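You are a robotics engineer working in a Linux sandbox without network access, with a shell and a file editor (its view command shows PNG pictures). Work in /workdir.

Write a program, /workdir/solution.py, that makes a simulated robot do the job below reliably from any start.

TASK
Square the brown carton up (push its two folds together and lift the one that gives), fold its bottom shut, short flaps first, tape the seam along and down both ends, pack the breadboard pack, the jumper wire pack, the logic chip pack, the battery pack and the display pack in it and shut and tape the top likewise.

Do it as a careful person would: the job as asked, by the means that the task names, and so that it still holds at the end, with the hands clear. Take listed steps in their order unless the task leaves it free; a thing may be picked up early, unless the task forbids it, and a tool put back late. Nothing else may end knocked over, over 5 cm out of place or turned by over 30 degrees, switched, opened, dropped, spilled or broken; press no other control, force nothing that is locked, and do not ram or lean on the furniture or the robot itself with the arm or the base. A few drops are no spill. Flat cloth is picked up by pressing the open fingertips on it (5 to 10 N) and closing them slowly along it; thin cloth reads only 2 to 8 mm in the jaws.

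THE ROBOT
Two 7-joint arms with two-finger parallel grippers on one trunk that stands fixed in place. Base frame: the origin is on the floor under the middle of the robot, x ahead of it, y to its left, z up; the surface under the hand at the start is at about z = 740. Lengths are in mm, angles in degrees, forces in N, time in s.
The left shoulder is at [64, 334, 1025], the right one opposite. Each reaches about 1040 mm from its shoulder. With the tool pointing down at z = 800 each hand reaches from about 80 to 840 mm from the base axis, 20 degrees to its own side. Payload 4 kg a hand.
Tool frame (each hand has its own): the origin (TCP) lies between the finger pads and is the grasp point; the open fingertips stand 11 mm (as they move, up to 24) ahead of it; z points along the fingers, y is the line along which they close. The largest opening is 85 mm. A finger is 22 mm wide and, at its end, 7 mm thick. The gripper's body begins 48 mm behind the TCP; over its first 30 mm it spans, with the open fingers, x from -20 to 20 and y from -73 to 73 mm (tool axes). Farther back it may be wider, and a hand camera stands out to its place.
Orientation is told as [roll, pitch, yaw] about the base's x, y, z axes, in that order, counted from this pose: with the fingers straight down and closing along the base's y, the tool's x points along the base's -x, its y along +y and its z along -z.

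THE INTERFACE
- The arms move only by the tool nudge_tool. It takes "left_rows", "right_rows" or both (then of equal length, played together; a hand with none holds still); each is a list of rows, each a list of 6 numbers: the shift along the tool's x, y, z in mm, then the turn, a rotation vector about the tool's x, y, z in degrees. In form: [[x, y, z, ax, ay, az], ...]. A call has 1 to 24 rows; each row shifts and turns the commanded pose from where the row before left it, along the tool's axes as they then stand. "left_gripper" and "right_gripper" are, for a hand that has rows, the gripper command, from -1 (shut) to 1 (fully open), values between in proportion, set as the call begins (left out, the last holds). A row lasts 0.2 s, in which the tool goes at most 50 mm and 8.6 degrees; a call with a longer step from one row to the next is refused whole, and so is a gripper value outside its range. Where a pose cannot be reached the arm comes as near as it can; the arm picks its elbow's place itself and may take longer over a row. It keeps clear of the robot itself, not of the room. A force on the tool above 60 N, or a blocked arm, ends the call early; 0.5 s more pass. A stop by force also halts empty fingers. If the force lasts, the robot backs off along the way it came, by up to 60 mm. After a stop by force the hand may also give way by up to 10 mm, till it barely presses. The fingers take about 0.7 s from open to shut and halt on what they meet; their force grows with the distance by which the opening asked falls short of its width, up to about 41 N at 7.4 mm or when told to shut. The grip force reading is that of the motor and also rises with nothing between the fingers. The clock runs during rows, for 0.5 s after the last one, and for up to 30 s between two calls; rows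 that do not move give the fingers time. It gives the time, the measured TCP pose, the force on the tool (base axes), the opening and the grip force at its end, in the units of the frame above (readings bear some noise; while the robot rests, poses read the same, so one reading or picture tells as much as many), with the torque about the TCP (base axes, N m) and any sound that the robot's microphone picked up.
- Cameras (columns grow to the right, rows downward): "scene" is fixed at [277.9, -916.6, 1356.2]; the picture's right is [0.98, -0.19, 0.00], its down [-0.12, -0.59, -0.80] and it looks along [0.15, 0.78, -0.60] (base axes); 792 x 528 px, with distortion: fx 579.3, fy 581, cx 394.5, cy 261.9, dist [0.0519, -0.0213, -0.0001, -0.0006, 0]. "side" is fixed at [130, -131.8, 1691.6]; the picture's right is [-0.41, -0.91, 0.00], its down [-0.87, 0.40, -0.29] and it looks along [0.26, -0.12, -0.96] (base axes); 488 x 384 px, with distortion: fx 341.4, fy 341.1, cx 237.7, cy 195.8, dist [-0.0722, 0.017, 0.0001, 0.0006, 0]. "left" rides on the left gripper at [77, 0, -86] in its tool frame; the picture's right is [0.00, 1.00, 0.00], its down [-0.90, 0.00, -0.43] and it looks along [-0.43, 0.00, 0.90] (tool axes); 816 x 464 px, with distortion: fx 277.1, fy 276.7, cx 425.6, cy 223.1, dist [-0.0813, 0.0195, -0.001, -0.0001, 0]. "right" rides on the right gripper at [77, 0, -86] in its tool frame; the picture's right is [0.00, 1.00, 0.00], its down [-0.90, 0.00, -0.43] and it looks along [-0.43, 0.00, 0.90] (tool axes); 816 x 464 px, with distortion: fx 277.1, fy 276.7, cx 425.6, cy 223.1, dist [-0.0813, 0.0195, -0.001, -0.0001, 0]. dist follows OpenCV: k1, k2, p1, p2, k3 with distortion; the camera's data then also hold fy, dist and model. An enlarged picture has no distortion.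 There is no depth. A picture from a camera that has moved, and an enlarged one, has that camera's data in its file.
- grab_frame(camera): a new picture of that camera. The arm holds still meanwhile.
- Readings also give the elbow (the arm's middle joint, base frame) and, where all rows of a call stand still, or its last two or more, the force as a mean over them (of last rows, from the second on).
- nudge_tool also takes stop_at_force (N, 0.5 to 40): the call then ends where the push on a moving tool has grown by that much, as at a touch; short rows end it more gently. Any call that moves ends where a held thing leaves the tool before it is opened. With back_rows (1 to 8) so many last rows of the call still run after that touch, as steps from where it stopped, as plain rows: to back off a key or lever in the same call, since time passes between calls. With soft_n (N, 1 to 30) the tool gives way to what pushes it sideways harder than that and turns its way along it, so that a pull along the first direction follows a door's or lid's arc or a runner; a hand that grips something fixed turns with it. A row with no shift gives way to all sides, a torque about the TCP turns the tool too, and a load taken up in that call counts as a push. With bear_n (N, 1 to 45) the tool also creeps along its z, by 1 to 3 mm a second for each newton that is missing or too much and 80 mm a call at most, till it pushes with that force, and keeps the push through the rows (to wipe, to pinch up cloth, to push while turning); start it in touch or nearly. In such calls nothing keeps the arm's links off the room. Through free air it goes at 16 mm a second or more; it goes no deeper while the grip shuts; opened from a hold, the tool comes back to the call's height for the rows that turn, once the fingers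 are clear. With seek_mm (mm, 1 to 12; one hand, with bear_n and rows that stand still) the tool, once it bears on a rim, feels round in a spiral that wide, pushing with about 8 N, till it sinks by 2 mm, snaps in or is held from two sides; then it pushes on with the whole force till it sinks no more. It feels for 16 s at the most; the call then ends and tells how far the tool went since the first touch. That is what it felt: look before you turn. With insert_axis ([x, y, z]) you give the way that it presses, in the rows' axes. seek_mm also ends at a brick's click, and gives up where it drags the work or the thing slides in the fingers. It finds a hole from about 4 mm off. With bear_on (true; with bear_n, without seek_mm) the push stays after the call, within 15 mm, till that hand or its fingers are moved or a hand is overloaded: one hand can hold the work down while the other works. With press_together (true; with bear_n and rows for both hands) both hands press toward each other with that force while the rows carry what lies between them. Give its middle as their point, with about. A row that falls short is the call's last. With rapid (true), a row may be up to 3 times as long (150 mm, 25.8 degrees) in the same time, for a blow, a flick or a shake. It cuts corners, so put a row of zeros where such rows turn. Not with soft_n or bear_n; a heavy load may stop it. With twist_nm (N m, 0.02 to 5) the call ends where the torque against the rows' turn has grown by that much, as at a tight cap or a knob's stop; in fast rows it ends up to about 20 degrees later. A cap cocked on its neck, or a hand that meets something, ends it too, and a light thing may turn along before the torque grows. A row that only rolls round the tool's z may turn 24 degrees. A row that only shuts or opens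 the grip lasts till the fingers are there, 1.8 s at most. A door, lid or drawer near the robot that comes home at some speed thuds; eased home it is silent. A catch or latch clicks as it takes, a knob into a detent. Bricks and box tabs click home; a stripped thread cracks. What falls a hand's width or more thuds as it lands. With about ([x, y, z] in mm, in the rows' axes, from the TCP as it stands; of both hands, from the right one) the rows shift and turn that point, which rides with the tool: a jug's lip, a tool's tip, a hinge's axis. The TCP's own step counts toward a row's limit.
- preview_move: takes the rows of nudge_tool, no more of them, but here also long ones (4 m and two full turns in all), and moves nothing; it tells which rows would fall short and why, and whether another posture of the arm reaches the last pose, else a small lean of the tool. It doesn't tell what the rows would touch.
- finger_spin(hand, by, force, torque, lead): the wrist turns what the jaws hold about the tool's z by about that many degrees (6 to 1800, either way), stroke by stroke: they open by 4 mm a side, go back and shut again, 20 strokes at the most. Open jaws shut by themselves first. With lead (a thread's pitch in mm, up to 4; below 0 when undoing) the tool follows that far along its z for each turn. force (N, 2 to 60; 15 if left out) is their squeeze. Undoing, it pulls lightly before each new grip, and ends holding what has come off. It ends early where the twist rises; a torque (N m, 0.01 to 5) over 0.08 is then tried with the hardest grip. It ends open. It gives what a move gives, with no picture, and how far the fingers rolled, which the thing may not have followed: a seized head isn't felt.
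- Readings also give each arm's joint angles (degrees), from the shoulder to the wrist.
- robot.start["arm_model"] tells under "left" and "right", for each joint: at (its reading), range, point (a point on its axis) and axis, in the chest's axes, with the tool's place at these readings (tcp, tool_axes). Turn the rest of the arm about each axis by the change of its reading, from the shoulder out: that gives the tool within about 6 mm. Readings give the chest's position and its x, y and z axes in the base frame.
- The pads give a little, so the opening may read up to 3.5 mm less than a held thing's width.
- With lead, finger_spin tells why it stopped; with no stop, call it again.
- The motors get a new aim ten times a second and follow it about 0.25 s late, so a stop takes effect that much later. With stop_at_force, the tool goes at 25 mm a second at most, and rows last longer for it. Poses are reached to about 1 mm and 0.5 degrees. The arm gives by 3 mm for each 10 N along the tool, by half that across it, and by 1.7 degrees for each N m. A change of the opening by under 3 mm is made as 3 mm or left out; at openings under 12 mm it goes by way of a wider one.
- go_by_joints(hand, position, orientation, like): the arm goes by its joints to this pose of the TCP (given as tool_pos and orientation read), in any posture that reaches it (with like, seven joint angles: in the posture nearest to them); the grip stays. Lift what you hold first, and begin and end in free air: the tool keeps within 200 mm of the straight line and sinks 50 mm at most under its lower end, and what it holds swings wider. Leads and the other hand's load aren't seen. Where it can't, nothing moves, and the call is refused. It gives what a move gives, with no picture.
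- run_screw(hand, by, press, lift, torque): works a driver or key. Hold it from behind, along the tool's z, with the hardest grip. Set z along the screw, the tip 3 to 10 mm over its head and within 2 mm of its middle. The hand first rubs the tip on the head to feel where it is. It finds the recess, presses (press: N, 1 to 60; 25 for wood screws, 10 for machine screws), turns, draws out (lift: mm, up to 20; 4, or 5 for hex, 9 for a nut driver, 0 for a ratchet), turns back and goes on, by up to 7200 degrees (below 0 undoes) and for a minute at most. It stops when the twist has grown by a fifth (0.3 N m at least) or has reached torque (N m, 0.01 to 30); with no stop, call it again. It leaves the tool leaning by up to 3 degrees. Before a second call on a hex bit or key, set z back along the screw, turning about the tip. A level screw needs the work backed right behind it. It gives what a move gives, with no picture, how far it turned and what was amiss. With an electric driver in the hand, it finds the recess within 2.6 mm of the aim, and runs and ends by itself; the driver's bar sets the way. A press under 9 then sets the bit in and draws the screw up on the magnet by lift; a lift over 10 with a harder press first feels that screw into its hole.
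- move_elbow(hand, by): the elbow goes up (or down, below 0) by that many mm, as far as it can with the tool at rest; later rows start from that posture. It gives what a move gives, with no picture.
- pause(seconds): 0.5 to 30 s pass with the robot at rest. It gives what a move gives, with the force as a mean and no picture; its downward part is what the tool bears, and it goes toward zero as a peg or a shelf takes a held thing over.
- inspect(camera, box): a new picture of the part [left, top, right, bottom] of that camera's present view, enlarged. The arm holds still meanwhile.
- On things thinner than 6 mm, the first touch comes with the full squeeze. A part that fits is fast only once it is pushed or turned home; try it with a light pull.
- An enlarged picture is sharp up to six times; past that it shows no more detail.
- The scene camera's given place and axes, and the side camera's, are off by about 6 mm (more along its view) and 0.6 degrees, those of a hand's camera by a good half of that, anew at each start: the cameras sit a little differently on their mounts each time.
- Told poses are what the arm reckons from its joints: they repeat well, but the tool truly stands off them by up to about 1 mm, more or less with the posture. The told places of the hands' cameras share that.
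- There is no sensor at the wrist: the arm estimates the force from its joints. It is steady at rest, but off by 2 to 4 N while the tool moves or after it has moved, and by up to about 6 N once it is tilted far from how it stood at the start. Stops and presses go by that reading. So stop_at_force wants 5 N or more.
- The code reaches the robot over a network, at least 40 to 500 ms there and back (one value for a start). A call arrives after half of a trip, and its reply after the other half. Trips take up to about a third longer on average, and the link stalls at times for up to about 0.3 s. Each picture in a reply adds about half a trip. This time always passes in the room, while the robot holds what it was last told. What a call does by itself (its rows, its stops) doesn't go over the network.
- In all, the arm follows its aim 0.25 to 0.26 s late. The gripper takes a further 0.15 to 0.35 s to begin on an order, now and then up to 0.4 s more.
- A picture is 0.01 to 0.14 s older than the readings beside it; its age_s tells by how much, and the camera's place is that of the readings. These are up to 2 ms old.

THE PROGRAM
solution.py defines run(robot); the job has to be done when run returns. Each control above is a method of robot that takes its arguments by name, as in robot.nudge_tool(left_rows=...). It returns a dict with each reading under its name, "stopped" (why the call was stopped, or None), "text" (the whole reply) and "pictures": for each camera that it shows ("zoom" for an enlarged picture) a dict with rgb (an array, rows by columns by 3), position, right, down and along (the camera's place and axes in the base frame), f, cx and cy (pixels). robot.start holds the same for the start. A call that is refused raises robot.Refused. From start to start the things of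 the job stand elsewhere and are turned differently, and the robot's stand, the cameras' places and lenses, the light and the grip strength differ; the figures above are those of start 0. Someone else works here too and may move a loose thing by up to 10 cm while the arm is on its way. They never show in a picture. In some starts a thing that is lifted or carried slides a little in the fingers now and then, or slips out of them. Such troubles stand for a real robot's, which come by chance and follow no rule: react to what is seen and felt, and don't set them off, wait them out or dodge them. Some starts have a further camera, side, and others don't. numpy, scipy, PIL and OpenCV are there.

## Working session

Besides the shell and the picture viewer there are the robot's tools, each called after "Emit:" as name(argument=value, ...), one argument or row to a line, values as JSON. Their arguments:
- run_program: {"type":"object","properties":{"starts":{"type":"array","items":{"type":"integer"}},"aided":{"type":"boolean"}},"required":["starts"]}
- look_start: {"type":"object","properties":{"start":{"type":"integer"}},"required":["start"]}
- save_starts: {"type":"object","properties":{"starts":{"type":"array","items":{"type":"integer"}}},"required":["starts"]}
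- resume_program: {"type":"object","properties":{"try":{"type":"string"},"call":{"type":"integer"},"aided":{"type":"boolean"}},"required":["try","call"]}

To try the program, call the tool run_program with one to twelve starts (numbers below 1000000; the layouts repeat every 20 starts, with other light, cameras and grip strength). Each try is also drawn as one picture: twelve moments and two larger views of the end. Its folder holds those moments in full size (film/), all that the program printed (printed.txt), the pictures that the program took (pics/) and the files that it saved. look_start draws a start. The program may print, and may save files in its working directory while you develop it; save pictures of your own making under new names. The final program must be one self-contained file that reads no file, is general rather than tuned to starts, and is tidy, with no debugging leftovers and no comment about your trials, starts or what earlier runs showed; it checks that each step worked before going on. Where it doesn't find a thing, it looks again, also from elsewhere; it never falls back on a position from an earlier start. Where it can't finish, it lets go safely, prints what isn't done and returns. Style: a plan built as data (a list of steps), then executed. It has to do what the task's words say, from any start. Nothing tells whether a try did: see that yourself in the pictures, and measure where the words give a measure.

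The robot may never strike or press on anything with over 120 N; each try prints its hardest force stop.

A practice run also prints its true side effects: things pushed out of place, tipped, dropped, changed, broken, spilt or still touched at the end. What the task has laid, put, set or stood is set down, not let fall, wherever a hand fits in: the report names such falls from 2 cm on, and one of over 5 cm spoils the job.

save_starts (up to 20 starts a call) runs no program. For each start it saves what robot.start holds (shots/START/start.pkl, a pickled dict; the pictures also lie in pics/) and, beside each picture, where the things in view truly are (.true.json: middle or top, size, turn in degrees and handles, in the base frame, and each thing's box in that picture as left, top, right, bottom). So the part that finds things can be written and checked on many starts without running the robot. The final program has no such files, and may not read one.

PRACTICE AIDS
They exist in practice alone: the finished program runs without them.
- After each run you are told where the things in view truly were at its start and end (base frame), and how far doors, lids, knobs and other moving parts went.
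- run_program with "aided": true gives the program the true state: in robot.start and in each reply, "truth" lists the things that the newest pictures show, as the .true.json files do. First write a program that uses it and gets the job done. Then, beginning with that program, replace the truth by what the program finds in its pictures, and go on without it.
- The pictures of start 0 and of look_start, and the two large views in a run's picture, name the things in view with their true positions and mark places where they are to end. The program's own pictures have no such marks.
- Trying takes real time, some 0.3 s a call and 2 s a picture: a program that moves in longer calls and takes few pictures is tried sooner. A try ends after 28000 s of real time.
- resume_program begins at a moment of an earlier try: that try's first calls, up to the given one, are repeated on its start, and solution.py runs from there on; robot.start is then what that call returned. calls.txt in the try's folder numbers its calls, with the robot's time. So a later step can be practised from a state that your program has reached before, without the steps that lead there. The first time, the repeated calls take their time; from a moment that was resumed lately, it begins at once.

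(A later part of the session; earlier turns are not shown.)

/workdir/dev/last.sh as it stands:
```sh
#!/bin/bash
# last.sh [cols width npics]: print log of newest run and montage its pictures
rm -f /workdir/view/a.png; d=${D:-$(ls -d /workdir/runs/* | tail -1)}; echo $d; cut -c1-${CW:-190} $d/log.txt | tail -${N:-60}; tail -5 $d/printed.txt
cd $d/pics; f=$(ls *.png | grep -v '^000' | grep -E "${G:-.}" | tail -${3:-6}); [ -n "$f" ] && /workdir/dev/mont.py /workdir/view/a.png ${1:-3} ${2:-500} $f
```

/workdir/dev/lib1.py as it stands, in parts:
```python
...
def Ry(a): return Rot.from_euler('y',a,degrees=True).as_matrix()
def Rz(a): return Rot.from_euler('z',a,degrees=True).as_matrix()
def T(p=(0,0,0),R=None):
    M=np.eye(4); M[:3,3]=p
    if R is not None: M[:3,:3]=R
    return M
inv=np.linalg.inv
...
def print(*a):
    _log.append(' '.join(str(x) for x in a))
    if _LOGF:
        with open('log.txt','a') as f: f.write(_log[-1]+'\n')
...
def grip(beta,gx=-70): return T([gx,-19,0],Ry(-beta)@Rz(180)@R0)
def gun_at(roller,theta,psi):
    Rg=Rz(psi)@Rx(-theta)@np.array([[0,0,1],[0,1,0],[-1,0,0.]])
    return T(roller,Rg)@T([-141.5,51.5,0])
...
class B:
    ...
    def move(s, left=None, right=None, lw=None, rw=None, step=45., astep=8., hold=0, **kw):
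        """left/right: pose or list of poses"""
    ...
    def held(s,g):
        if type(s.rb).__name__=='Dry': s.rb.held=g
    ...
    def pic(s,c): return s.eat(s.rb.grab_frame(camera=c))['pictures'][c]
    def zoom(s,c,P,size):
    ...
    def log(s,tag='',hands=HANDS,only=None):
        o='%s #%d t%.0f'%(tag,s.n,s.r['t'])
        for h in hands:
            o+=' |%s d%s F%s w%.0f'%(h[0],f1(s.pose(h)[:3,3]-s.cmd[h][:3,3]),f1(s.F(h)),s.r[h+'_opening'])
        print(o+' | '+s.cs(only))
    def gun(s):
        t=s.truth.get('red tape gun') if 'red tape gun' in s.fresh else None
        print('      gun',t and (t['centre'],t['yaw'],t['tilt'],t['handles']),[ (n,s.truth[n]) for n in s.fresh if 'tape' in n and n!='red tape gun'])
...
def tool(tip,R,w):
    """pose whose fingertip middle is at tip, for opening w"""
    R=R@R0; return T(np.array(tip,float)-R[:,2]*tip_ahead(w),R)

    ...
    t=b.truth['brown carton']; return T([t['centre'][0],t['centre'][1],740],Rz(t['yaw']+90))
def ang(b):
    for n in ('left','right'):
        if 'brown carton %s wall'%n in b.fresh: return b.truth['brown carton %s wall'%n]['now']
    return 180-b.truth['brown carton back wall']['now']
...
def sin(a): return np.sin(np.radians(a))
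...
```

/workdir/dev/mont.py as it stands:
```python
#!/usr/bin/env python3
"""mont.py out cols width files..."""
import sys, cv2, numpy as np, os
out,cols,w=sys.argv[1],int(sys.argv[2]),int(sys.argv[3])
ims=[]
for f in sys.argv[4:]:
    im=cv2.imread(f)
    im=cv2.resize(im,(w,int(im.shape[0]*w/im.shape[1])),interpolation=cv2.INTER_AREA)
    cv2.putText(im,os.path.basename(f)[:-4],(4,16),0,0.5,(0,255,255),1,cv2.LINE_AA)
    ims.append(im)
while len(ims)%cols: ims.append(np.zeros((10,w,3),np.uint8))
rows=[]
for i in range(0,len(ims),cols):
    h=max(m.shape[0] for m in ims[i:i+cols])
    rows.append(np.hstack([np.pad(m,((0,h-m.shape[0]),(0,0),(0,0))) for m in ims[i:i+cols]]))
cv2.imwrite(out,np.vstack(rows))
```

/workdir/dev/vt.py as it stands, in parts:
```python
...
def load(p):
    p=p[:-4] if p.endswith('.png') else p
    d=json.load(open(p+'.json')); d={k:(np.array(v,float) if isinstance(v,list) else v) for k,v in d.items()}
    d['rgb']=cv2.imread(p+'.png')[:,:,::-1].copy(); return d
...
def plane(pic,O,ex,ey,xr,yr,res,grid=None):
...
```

```bash
cd /workdir; G='zoom|right|side' dev/last.sh 3 600 12
```

```text
/workdir/runs/029_start17
[[  -0.1    0.     1.  -133.1]
 [  -0.    -1.    -0.   -18.5]
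 [   1.    -0.     0.1    5.4]
 [   0.     0.     0.     1. ]]
hold #2 t287 |l d(1.4,0.9,10.5) F(2.8,3.6,21.4) w86 |r d(0.5,0.5,0.4) F(2.5,-0.6,-3.9) w22 | C(320,-219,861) y-98 t90 bbf=90 fbf=87 lw=92
wall #3 t289 |l d(1.2,0.8,10.5) F(2.6,3.5,21.7) w86 |r d(0.8,1.3,1.0) F(1.8,2.8,-4.0) w22 | C(320,-219,861) y-98 t90 bbf=90 fbf=87 lw=92
up #6 t292 |l d(1.2,0.7,10.5) F(2.7,3.3,21.6) w86 |r d(1.2,1.3,0.9) F(3.0,3.7,-4.8) w22 | C(320,-219,861) y-98 t90 bbf=90 fbf=87 lw=92
  TXT heard: rip
corner #7 t296 |l d(0.6,0.5,10.4) F(2.3,3.2,21.7) w86 |r d(0.0,0.7,2.6) F(2.5,0.5,1.7) w22 | C(320,-219,861) y-98 t90 bbf=90 fbf=90 lw=92
anchor #10 t300 |l d(-1.1,0.5,10.2) F(-0.8,4.0,21.8) w86 |r d(0.3,0.8,2.3) F(2.1,-0.3,-0.4) w22 | C(322,-219,861) y-98 t90 bbf=90 fbf=90 ftf=3 lw=92
  TXT heard: rip
  TXT heard: snap
end #13 t311 |l d(-0.7,0.2,10.2) F(-0.3,3.5,22.1) w86 |r d(1.8,0.2,2.5) F(0.3,0.1,-2.1) w22 | C(323,-220,861) y-98 t90 bbf=90 fbf=90 ftf=3 lw=92
[-48.9, 23.2, -1.4, 73.7, -33.0, 108.8, 39.4]
down #15 t317 |l d(2.1,6.4,9.4) F(-0.6,12.2,22.2) w87 |r d(-1.2,-14.4,12.8) F(-2.3,-27.2,22.4) w31 | C(324,-210,861) y-94 t90 bbf=90 fbf=90 ftf=2 lw=92
[-57.0, 38.5, -1.0, 71.6, -35.0, 110.1, 50.6] [1.21, 0.07, 0.25]
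tilt #18 t323 |l d(1.8,5.3,9.3) F(1.1,10.7,21.4) w87 |r d(1.6,0.5,7.6) F(0.4,-0.5,10.0) w36 | C(323,-210,861) y-94 t90 bbf=90 fbf=90 ftf=2 lw=92
off #19 t324 |l d(1.8,5.2,9.3) F(0.6,11.3,22.0) w87 |r d(1.8,2.7,6.9) F(-0.4,1.0,7.4) w36 | C(323,-210,861) y-94 t90 bbf=90 fbf=90 ftf=2 lw=92
  OFF right [  5.6  -2.  -18.3   5.6   0.8  -0. ]
off #21 t328 |l d(1.7,5.2,9.3) F(1.0,10.6,21.4) w87 |r d(4.4,1.7,18.6) F(0.3,-3.1,28.3) w50 | C(323,-210,861) y-94 t90 bbf=90 fbf=90 ftf=2 lw=92
  TXT heard: thud
  TXT stopped in row 7 (right hand): the held thing left the tool; the commanded pose is now the measured one
off #23 t332 |l d(1.8,3.5,10.6) F(-0.1,2.3,1.7) w86 |r d(-0.6,-1.2,0.2) F(1.1,-0.1,-1.6) w0 | C(324,-212,861) y-94 t90 bbf=90 fbf=90 ftf=2 lw=92
free #25 t335 |l d(-0.4,2.7,12.6) F(0.7,1.2,-0.6) w85 |r d(-0.5,-0.7,0.0) F(0.8,0.5,-1.1) w0 | C(324,-212,861) y-94 t90 bbf=90 fbf=90 ftf=2 lw=92
      gun None []
```

View /workdir/view/a.png

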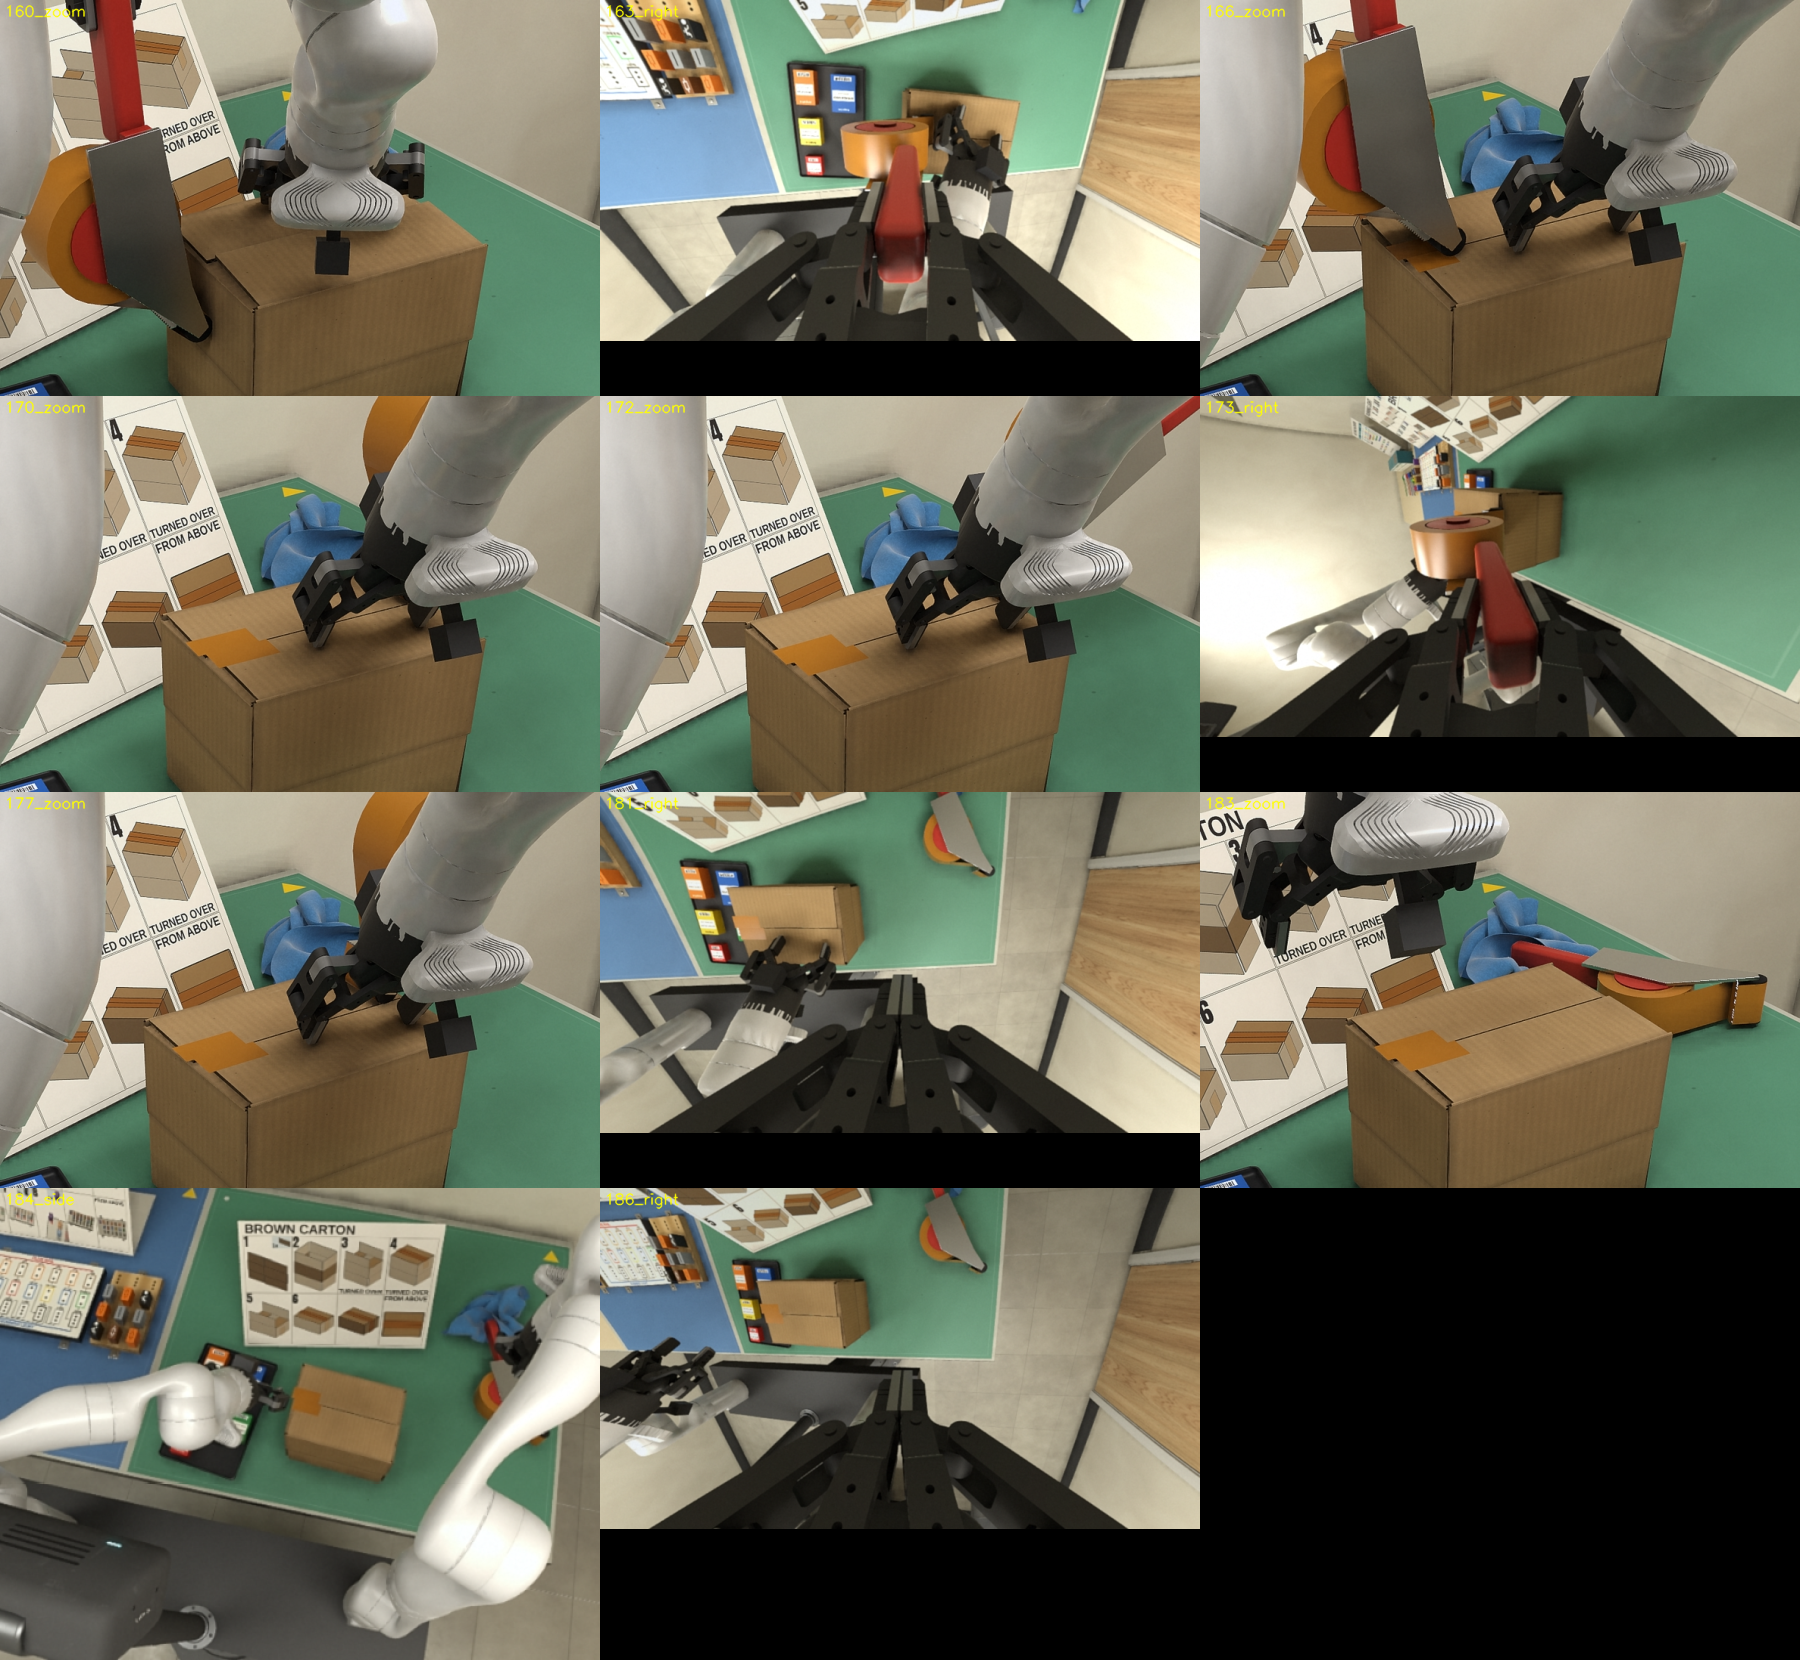

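```bash
cd /workdir; cut -c1-200 runs/025_start17/log.txt
dev/mont.py view/a.png 2 800 runs/025_start17/pics/{161_zoom,164_zoom,162_right}.png runs/027_start17/film/$(ls runs/027_start17/film | tail -1); ls runs/027_start17/film
```

```text
press #3 t290 |l d(0.1,0.0,4.0) F(0.1,2.0,11.0) w50 |r d(-0.2,-2.4,1.0) F(1.0,-2.5,-5.1) w22 | C(356,-226,861) y-89 t90 bbf=90 fbf=90
  TXT heard: rip
up #7 t295 |l d(0.2,0.0,3.9) F(0.3,2.0,11.1) w50 |r d(-0.4,-0.8,-0.0) F(-0.2,-2.9,-4.7) w22 | C(357,-226,861) y-89 t90 bbf=90 fbf=90
  TXT heard: rip
corner #9 t298 |l d(0.2,0.0,3.8) F(0.4,2.3,11.2) w50 |r d(0.1,-1.4,1.2) F(0.2,-1.7,-1.6) w22 | C(357,-226,861) y-89 t90 bbf=90 fbf=90
  TXT heard: rip
along #10 t301 |l d(0.3,0.0,3.8) F(0.7,1.3,10.5) w50 |r d(0.1,1.3,2.9) F(1.8,0.4,2.2) w22 | C(357,-226,861) y-89 t90 bbf=90 fbf=90
    [('red tape gun', [435.0, -339.0, 1050.0], [307.0, 125.0, 58.0])]
00_298s.png
01_298s.png
02_301s.png
03_301s.png
04_301s.png
05_313s.png
06_313s.png
07_329s.png
08_329s.png
09_329s.png
10_330s.png
11_330s.png
```

View /workdir/view/a.png

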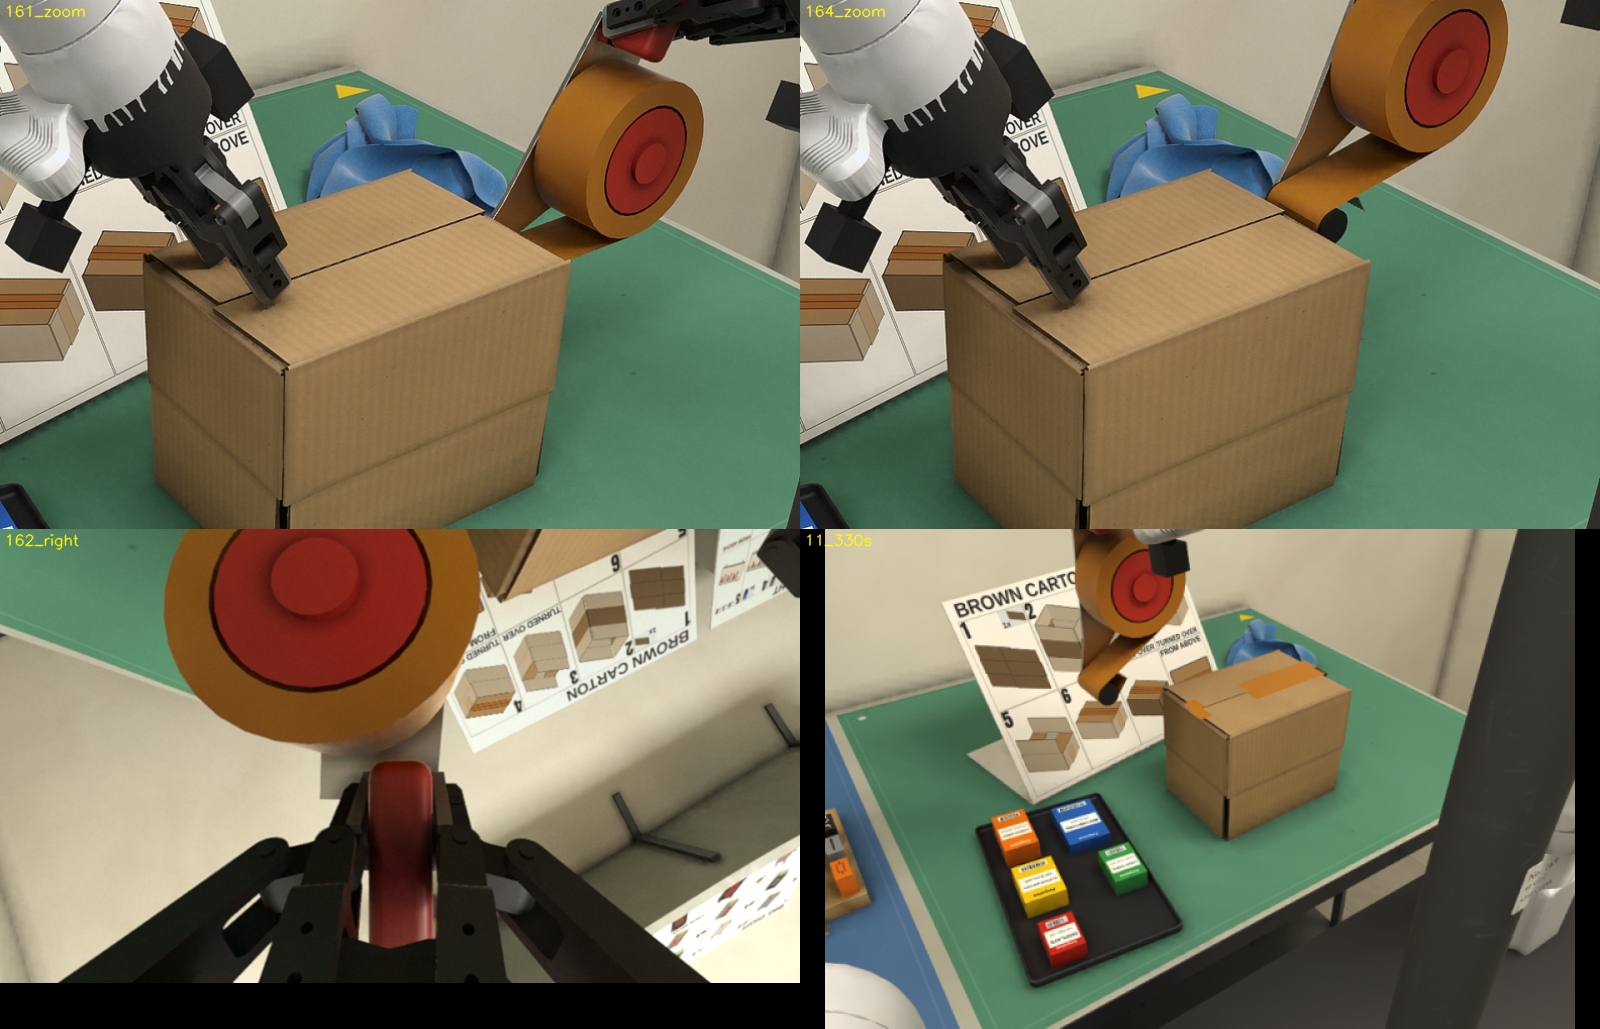

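```bash
cd /workdir; sed -n 119,131p runs/029_start17/calls.txt; cat > dev/e21.py <<'E'
def main(b):
    b.pic('scene'); S0=T([419.5,-225.5,908.8],Rz(-3)); only=('fbf','bbf','ftf','lw'); 
    S=T([322,-219,908.8],Rz(-8))@T([76.5,3.2,0]); mid=S[:3,3]+[0,0,0]
    G=T([404,-518,769],Rz(5)); gx=-115; nose=np.array([153.5,0,-28])
    Hh=T([0,0,40])@G@T(nose)@T(R=Ry(90))@T(-nose)@grip(100,gx)
    g=inv(T([594,-503,916],Rz(5)@Ry(84)))@T([.6,-1.1,-.6])@Hh; b.held(g)
    def U(u,z,th,x=0,S=S): return S@gun_at([x,u,z],th,0)@g
    b.cmd['left']=T([1.1,-.5,-8])@b.cmd['left']; b.move(left=b.cmd['left'])
    def L(t): b.log(t,['right'],only=only); print('     M',b.r['right_moment'])
    b.move(right=U(70,3,5,0,S0),step=5); L('press')
    for u,z in ((40,3),(10,5),(-20,7),(-50,9),(-80,11)):
        b.move(right=U(u,z,5,12),step=10); L('u%d'%u)
    b.pic('side'); b.zoom('scene',mid,400)
    b.move(right=U(-80,60,5,12),step=10); L('up50'); b.move(right=U(-80,60,5,90)); L('back');  b.move(right=[U(160,50,10,90),U(150,-80,20,45)]); L('wall')
    W=S@T([0,107,0])@T(R=Rz(2.4))@T([0,-107,0])
    for u,z in ((118,-80),(115,-65),(112,-50),(109,-35),(106,-20)):
        b.move(right=U(u,z,20,45,W),step=5); L('w%d'%u)
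    b.move(right=U(150,-20,20,45,W),step=10); L('off'); b.zoom('scene',mid,400)
    b.move(right=U(150,90,10,45,W),step=20); L('off'); b.zoom('scene',mid,400); b.gun()
E
cat dev/lib1.py dev/e21.py > solution.py
```

```text
119 284.9 s grab_frame
120 287.4 s nudge_tool
121 289.4 s nudge_tool
122 289.8 s grab_frame
123 290.4 s inspect
124 292.5 s nudge_tool
125 296.0 s nudge_tool
126 296.4 s grab_frame
127 298.7 s nudge_tool
128 300.2 s nudge_tool
129 300.6 s inspect
130 306.6 s nudge_tool
131 311.4 s nudge_tool
```

Emit:
resume_program(
  try="029_start17",
  call=128,
  aided=true,
)

```text
start 17: the program ran to its end; ended at 321 s after 15 calls; force stops 0; side effects: parcel front bottom is still touched; tape gun is still touched; picture: runs/030_start17/film.png
truly, at the start (base frame, mm): brown carton middle [382.0, -163.0, 742.0], turned -77.0 degrees; breadboard pack middle [479.0, 35.0, 753.0], turned 83.0 degrees; brown carton inside top [344.0, -172.0, 818.0], turned -77.0 degrees; jumper wire pack middle [499.0, 118.0, 758.0], turned 83.0 degrees; logic chip pack middle [365.0, 47.0, 756.0], turned 83.0 degrees; battery pack middle [397.0, 128.0, 757.0], turned 83.0 degrees; display pack middle [306.0, 138.0, 755.0], turned 83.0 degrees; brown carton back wall middle [417.0, -309.0, 751.0], turned to 178.0 degrees (shut 90.0, open 0.0); brown carton back top flap middle [498.0, -289.0, 751.0], turned to 0.0 degrees (shut 90.0, open 0.0); brown carton back bottom flap middle [335.0, -328.0, 751.0], turned to 0.0 degrees (shut 90.0, open 0.0); red tape gun middle [405.0, -512.0, 769.0], turned 7.0 degrees; brown carton front top flap middle [464.0, -144.0, 742.0], turned to 0.0 degrees (shut 90.0, open 0.0); black goods tray middle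 [405.0, 84.0, 746.0], turned 83.0 degrees; brown carton left wall middle [375.0, -134.0, 748.0], turned to 2.0 degrees (shut 90.0, open 0.0); brown carton left top flap middle [453.0, -115.0, 748.0], turned to 0.0 degrees (shut 90.0, open 0.0); brown carton front bottom flap middle [301.0, -182.0, 742.0], turned to 0.0 degrees (shut 90.0, open 0.0)
truly, at the end (base frame, mm): brown carton middle [321.0, -221.0, 861.0], turned -98.0 degrees; breadboard pack middle [484.0, 16.0, 753.0], turned 83.0 degrees; brown carton inside top [397.0, -231.0, 901.0], turned -98.0 degrees; jumper wire pack middle [504.0, 99.0, 758.0], turned 83.0 degrees; logic chip pack middle [374.0, 10.0, 756.0], turned 83.0 degrees; battery pack middle [402.0, 109.0, 757.0], turned 83.0 degrees; display pack middle [312.0, 120.0, 755.0], turned 83.0 degrees; brown carton front bottom flap middle [358.0, -226.0, 907.0], turned to 90.3 degrees (shut 90.0, open 0.0); brown carton right bottom flap middle [386.0, -296.0, 903.0], turned to 90.0 degrees (shut 90.0, open 0.0); brown carton back bottom flap middle [436.0, -230.0, 907.0], turned to 90.2 degrees (shut 90.0, open 0.0); brown carton left bottom flap middle [408.0, -160.0, 903.0], turned to 90.0 degrees (shut 90.0, open 0.0); brown carton back wall middle [474.0, -235.0, 861.0], turned to 87.6 degrees (shut 90.0, open 0.0); brown carton left wall middle [411.0, -122.0, 861.0], turned to 92.4 degrees (shut 90.0, open 0.0); brown carton front top flap middle [323.0, -222.0, 778.0], turned to 4.0 degrees (shut 90.0, open 0.0); red tape gun middle [505.0, -137.0, 1092.0], turned -89.0 degrees; brown carton right top flap middle [383.0, -334.0, 781.0], turned to -0.0 degrees (shut 90.0, open 0.0)
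truly, parts that move: brown carton back wall turns from 90 (shut) to 0 (open) degrees: 178 at the start, 87.6 to 178 on the way, 87.6 at the end; brown carton back top flap turns from 90 (shut) to 0 (open) degrees: 0 at the start, -1.6 to 0 on the way, -1 at the end; brown carton back bottom flap turns from 90 (shut) to 0 (open) degrees: 0 at the start, 0 to 90.3 on the way, 90.2 at the end; brown carton front top flap turns from 90 (shut) to 0 (open) degrees: 0 at the start, 0 to 4.8 on the way, 4 at the end; brown carton left wall turns from 90 (shut) to 0 (open) degrees: 2 at the start, 2 to 92.4 on the way, 92.4 at the end; brown carton left top flap turns from 90 (shut) to 0 (open) degrees: 0 at the start, 0 to 0 on the way, 0 at the end; brown carton front bottom flap turns from 90 (shut) to 0 (open) degrees: 0 at the start, 0 to 90.3 on the way, 90.3 at the end; brown carton right bottom flap turns from 90 (shut) to 0 (open) degrees: 89.7 at the start, 89.7 to 90 on the way, 90 at the end
```

```bash
cd /workdir; G='zoom|right|side' dev/last.sh 2 800 12
```

```text
/workdir/runs/030_start17
press #3 t303 |r d(-0.7,1.1,5.6) F(0.7,1.2,10.1) w22 | C(323,-219,861) y-98 t90 bbf=90 fbf=90 ftf=3 lw=92
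     M [-0.45, 0.55, 0.08]
  TXT heard: rip
u40 #4 t305 |r d(-0.7,0.4,5.4) F(2.3,1.2,10.0) w22 | C(323,-220,861) y-98 t90 bbf=90 fbf=90 ftf=3 lw=92
     M [-0.77, 0.53, 0.02]
u10 #5 t307 |r d(0.1,5.3,6.9) F(3.0,5.9,11.5) w22 | C(323,-220,861) y-98 t90 bbf=90 fbf=90 ftf=3 lw=92
     M [1.28, 0.49, 0.0]
  TXT heard: rip
u-20 #6 t308 |r d(0.8,6.3,6.1) F(3.1,7.4,12.2) w25 | C(322,-220,861) y-98 t90 bbf=90 fbf=90 ftf=4 lw=92
     M [1.64, 0.33, -0.16]
u-50 #7 t310 |r d(0.5,6.5,4.1) F(2.4,7.4,7.0) w29 | C(322,-220,861) y-98 t90 bbf=90 fbf=90 ftf=4 lw=92
     M [2.0, 0.43, -0.22]
u-80 #8 t312 |r d(1.2,6.2,0.3) F(1.4,9.1,1.8) w34 | C(322,-220,861) y-98 t90 bbf=90 fbf=90 ftf=4 lw=92
     M [2.04, 0.23, -0.19]
  TXT heard: snap
up50 #12 t316 |r d(0.2,-0.8,-3.9) F(2.2,0.6,-4.4) w22 | C(321,-221,861) y-98 t90 bbf=90 fbf=90 ftf=4 lw=92
     M [-0.14, 0.57, 0.12]
back #13 t317 |r d(0.5,-0.9,-4.0) F(1.3,0.9,-3.4) w22 | C(321,-221,861) y-98 t90 bbf=90 fbf=90 ftf=4 lw=92
     M [-0.14, 0.4, 0.04]
  TXT right hand out of reach, approached as far as the arm can: row 3 (row 3: joint 6 at its end (1 is at the shoulder); short by 5.0 mm and 0.0 degrees)
SHORT
```

View /workdir/view/a.png

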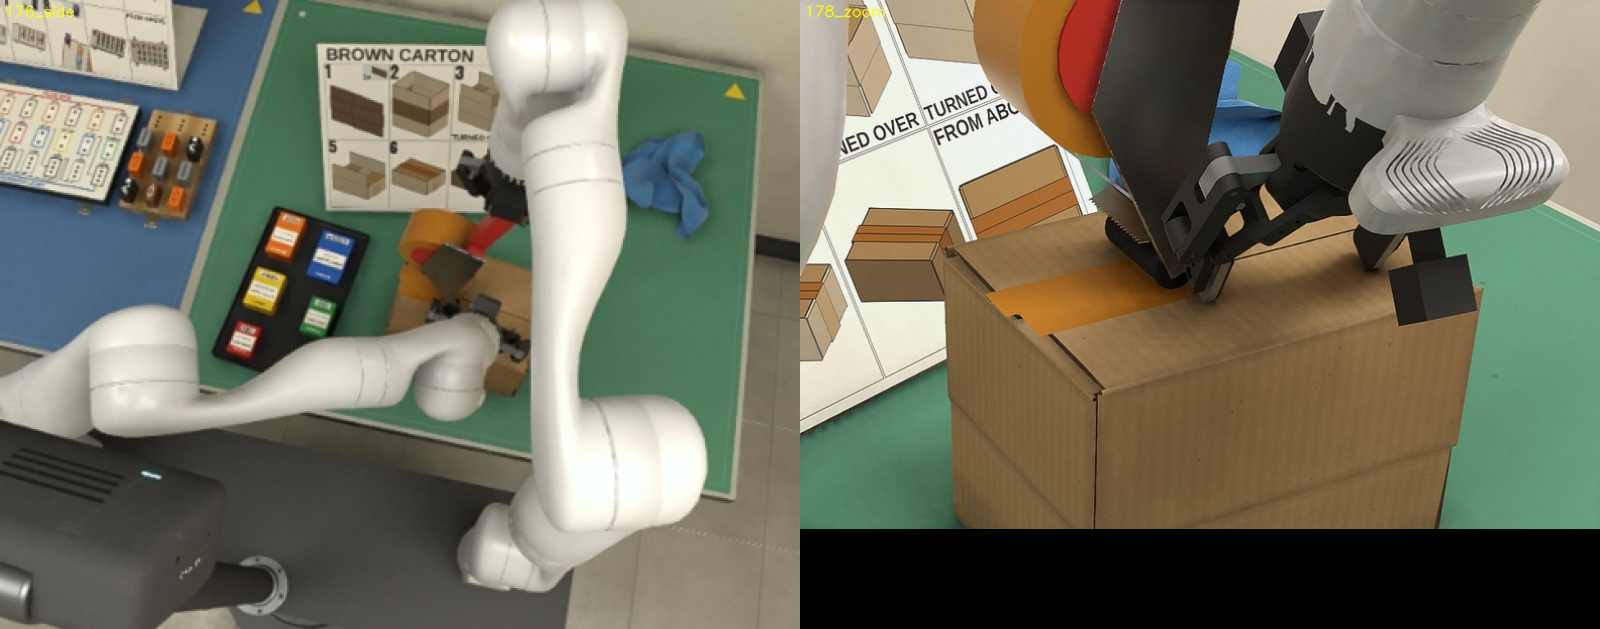

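```bash
cd /workdir; cat > /tmp/m.py <<'E'
from vt import *
ims=[]
for i in range(20):
    o=[]
    for c in ('side','scene'):
        p=load('shots/%d/pics/000_%s'%(i,c)) if c else None
        o.append(plane(p,(0,0,740),(0,-1,0),(1,0,0),(-300,850),(150,950),2.5,100))
    im=o[0]; cv2.putText(im,str(i),(400,30),0,.8,(0,0,255),2); ims.append(im)
cv2.imwrite('view/a.png',np.vstack([np.hstack(ims[k:k+4]) for k in range(0,20,4)]))
E
ls shots/3/pics; ./py /tmp/m.py
```

```text
000_left.json
000_left.png
000_left.true.json
000_right.json
000_right.png
000_right.true.json
000_scene.json
000_scene.png
000_scene.true.json
000_side.json
000_side.png
000_side.true.json
```

View /workdir/view/a.png

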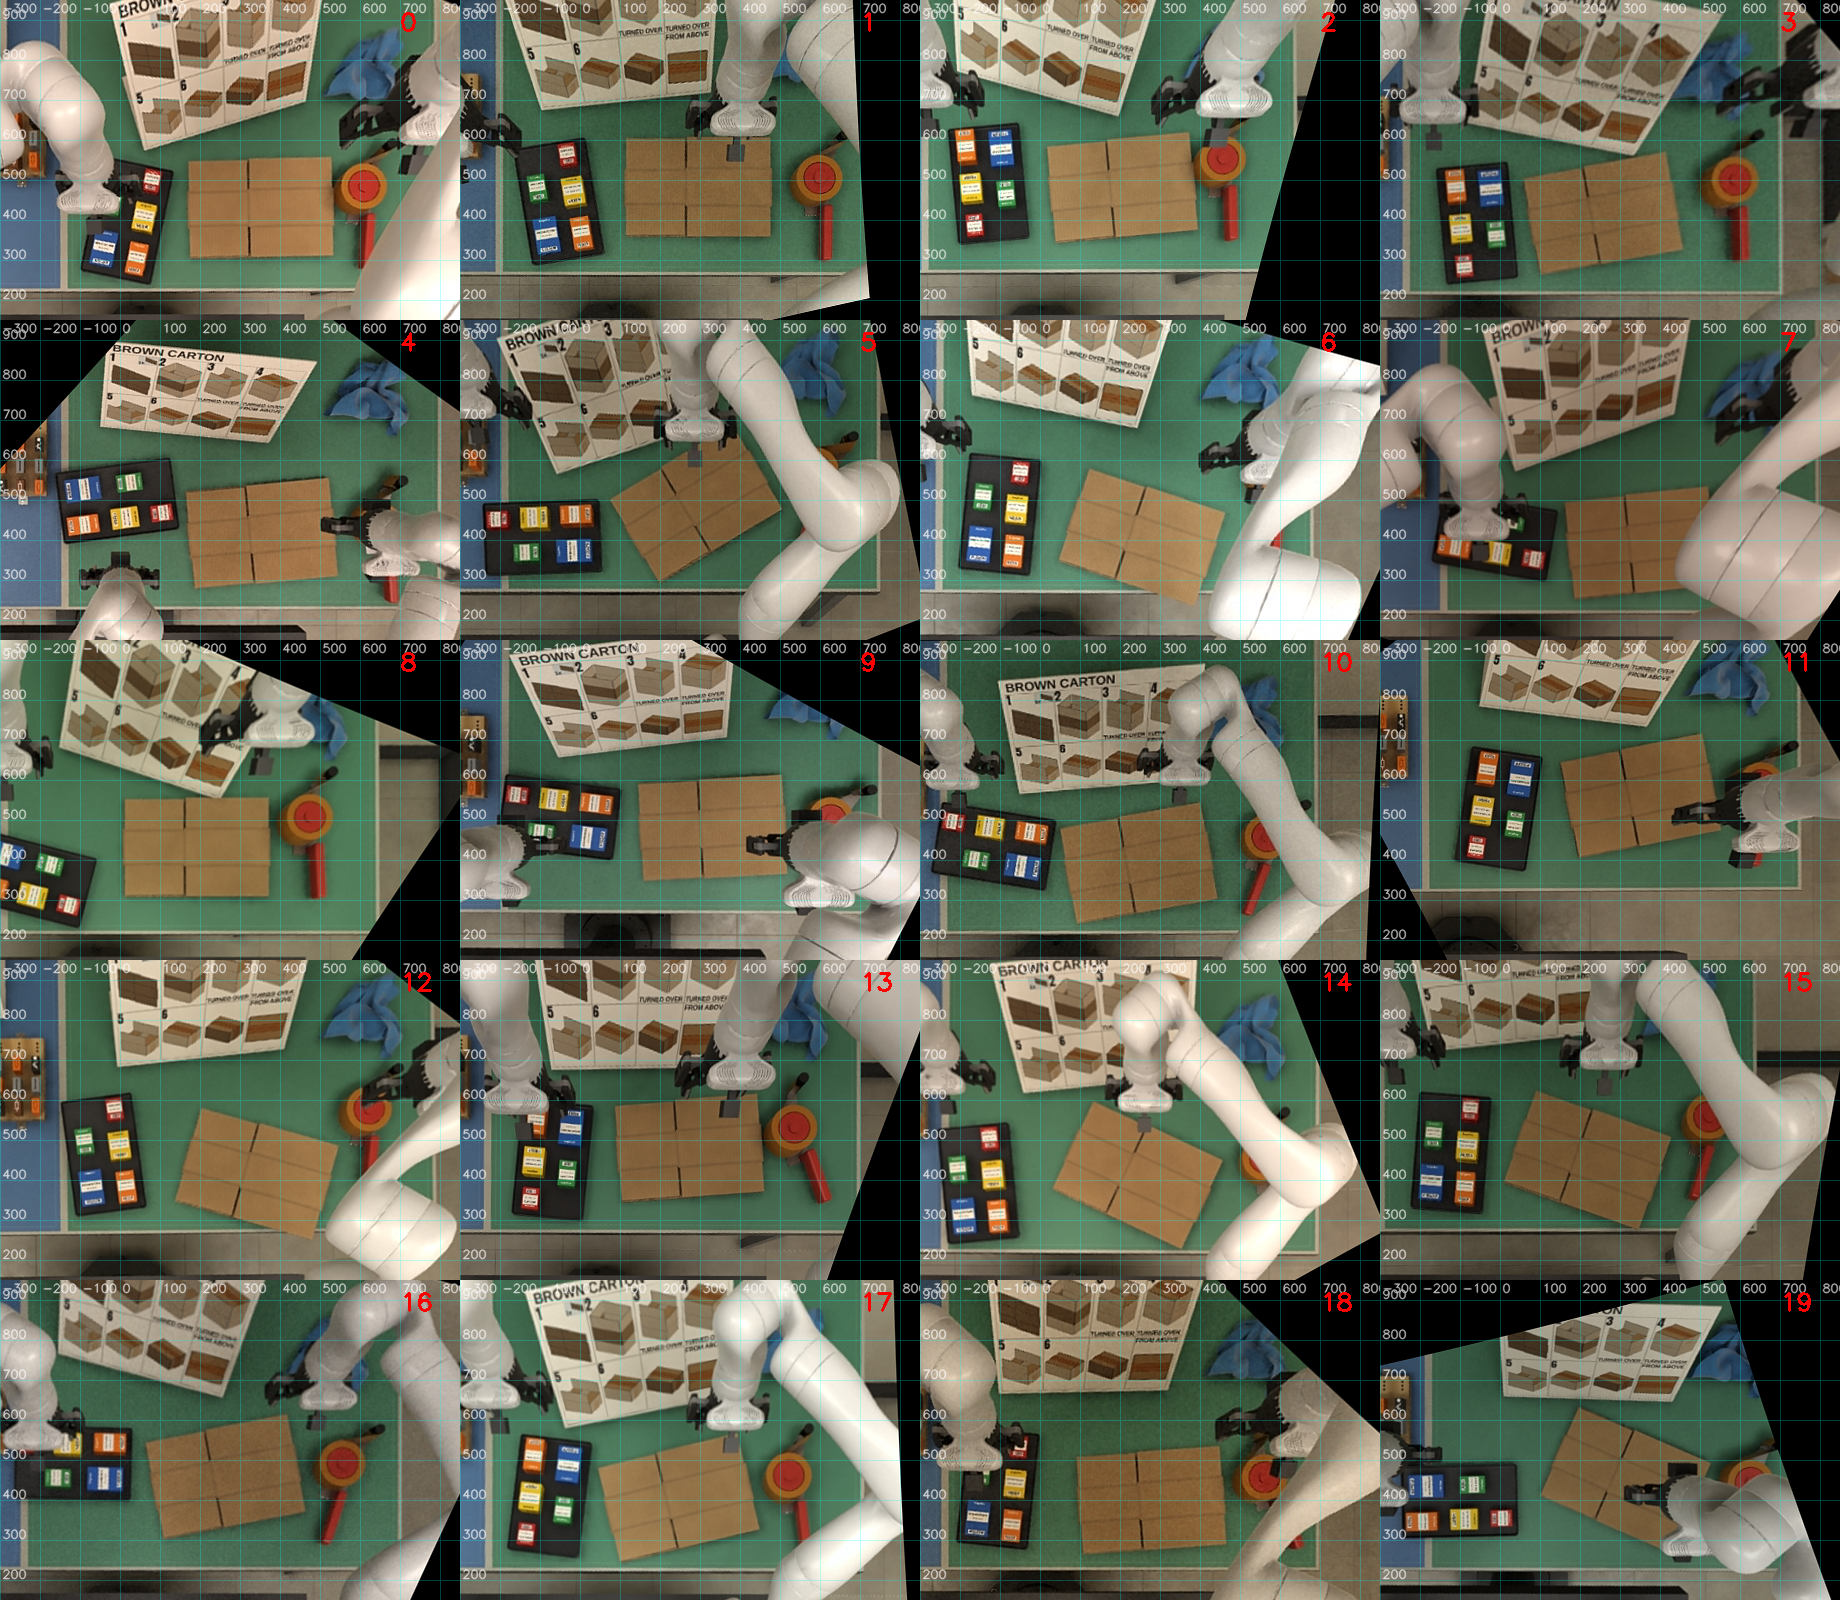

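```bash
cd /workdir; python3 - <<'E'
s=open('/workdir/dev/lib1.py').read()
s=s.replace("def ang(b):",'''def topframe(b,z):
    """frame of the shut top of the standing carton, and its skew"""
    c=b.truth['brown carton']; a=b.truth['brown carton left wall']['now'] if 'brown carton left wall' in b.fresh else ang(b)
    yaw=c['yaw']+90; sk=a-90
    return T([c['centre'][0],c['centre'][1],z],Rz(yaw))@T([76.5,76.5*sin(sk),0]),sk
def ang(b):''')
open('/workdir/dev/lib1.py','w').write(s)
E
cat > dev/e21.py <<'E'
def main(b):
    b.pic('scene'); S0=T([419.5,-225.5,908.8],Rz(-3)); only=('fbf','bbf','ftf','lw'); 
    S,sk=topframe(b,908.8); mid=S[:3,3]+[0,0,0]; print(S[:3,3],sk)
    G=T([404,-518,769],Rz(5)); gx=-115; nose=np.array([153.5,0,-28])
    Hh=T([0,0,40])@G@T(nose)@T(R=Ry(90))@T(-nose)@grip(100,gx)
    g=inv(T([594,-503,916],Rz(5)@Ry(84)))@T([.6,-1.1,-.6])@Hh; b.held(g)
    def U(u,z,th,x=0,S=S): return S@gun_at([x,u,z],th,0)@g
    def heel(p,yaw,lean,w):
        R=Rz(yaw)@Ry(-lean); return S@tool(np.array(p)+11*R[:,0],R,w)
    def An(gap): return heel([-62,10,gap],0,25,60)
    def L(t): b.log(t,['right'],only=only); print('     M',b.r['right_moment'])
    b.move(left=[T([0,0,15])@b.cmd['left'],An(15)],step=15,lw=60); b.move(left=An(-7),right=U(70,5,5,0,S0),step=10); b.log('anchor')
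    for u,z in ((40,5),(10,6.5),(-20,8),(-50,9.5),(-80,11)):
        b.move(right=U(u,z,5,15),step=10); L('u%d'%u)
    b.pic('side'); b.zoom('scene',mid,400)
    b.move(right=U(-80,30,5,15),step=10); L('up'); b.move(right=U(-200,30,0,15)); L('away');  b.move(right=[U(0,25,0,25),U(160,25,5,25),U(150,-80,5,45)]); L('wall')
    W=S@T([0,107,0])@T(R=Rz(sk))@T([0,-107,0])
    for u,z in ((120,-80),(116,-65),(112,-50),(108,-35),(104,-20)):
        b.move(right=U(u,z,5,45,W),step=5); L('w%d'%u)
    b.move(right=U(150,-20,5,45,W),step=10); L('off'); b.zoom('scene',mid,400)
    b.move(right=U(250,10,15,0,W),step=20); L('off'); b.zoom('scene',mid,400); b.gun()
E
cat dev/lib1.py dev/e21.py > solution.py
```

```text
(no output)
```

Emit:
resume_program(
  try="029_start17",
  call=125,
  aided=true,
)

```text
start 17: the program ran to its end; ended at 318 s after 15 calls; force stops 0; side effects: parcel back bottom is still touched; parcel front bottom is still touched; tape gun is still touched; picture: runs/031_start17/film.png
truly, at the start (base frame, mm): brown carton middle [382.0, -163.0, 742.0], turned -77.0 degrees; breadboard pack middle [479.0, 35.0, 753.0], turned 83.0 degrees; brown carton inside top [344.0, -172.0, 818.0], turned -77.0 degrees; jumper wire pack middle [499.0, 118.0, 758.0], turned 83.0 degrees; logic chip pack middle [365.0, 47.0, 756.0], turned 83.0 degrees; battery pack middle [397.0, 128.0, 757.0], turned 83.0 degrees; display pack middle [306.0, 138.0, 755.0], turned 83.0 degrees; brown carton back wall middle [417.0, -309.0, 751.0], turned to 178.0 degrees (shut 90.0, open 0.0); brown carton back top flap middle [498.0, -289.0, 751.0], turned to 0.0 degrees (shut 90.0, open 0.0); brown carton back bottom flap middle [335.0, -328.0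, 751.0], turned to 0.0 degrees (shut 90.0, open 0.0); red tape gun middle [405.0, -512.0, 769.0], turned 7.0 degrees; brown carton front top flap middle [464.0, -144.0, 742.0], turned to 0.0 degrees (shut 90.0, open 0.0); black goods tray middle [405.0, 84.0, 746.0], turned 83.0 degrees; brown carton left wall middle [375.0, -134.0, 748.0], turned to 2.0 degrees (shut 90.0, open 0.0); brown carton left top flap middle [453.0, -115.0, 748.0], turned to 0.0 degrees (shut 90.0, open 0.0); brown carton front bottom flap middle [301.0, -182.0, 742.0], turned to 0.0 degrees (shut 90.0, open 0.0)
truly, at the end (base frame, mm): brown carton middle [256.0, -171.0, 861.0], turned -114.0 degrees; breadboard pack middle [484.0, 16.0, 753.0], turned 83.0 degrees; brown carton inside top [325.0, -202.0, 901.0], turned -114.0 degrees; jumper wire pack middle [504.0, 99.0, 758.0], turned 83.0 degrees; logic chip pack middle [374.0, 10.0, 756.0], turned 83.0 degrees; battery pack middle [402.0, 109.0, 757.0], turned 83.0 degrees; display pack middle [312.0, 120.0, 755.0], turned 83.0 degrees; brown carton back bottom flap middle [363.0, -213.0, 907.0], turned to 90.4 degrees (shut 90.0, open 0.0); brown carton front bottom flap middle [290.0, -186.0, 911.0], turned to 83.4 degrees (shut 90.0, open 0.0); brown carton right bottom flap middle [297.0, -261.0, 903.0], turned to 90.3 degrees (shut 90.0, open 0.0); brown carton left bottom flap middle [357.0, -138.0, 903.0], turned to 90.1 degrees (shut 90.0, open 0.0); brown carton back wall middle [398.0, -228.0, 861.0], turned to 87.6 degrees (shut 90.0, open 0.0); brown carton right wall middle [283.0, -297.0, 861.0], turned to 92.4 degrees (shut 90.0, open 0.0); brown carton left wall middle [371.0, -102.0, 861.0], turned to 92.4 degrees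 (shut 90.0, open 0.0); red tape gun middle [449.0, -11.0, 1071.0], turned -121.0 degrees; brown carton back top flap middle [400.0, -229.0, 778.0], turned to -2.4 degrees (shut 90.0, open 0.0)
truly, parts that move: brown carton back wall turns from 90 (shut) to 0 (open) degrees: 178 at the start, 87.6 to 178 on the way, 87.6 at the end; brown carton back top flap turns from 90 (shut) to 0 (open) degrees: 0 at the start, -3.7 to 0 on the way, -2.4 at the end; brown carton back bottom flap turns from 90 (shut) to 0 (open) degrees: 0 at the start, 0 to 90.4 on the way, 90.4 at the end; brown carton front top flap turns from 90 (shut) to 0 (open) degrees: 0 at the start, 0 to 0 on the way, 0 at the end; brown carton left wall turns from 90 (shut) to 0 (open) degrees: 2 at the start, 2 to 92.4 on the way, 92.4 at the end; brown carton left top flap turns from 90 (shut) to 0 (open) degrees: 0 at the start, 0 to 0 on the way, 0 at the end; brown carton front bottom flap turns from 90 (shut) to 0 (open) degrees: 0 at the start, 0 to 89.7 on the way, 83.4 at the end; brown carton right bottom flap turns from 90 (shut) to 0 (open) degrees: 89.7 at the start, 89.6 to 90.3 on the way, 90.3 at the end
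```

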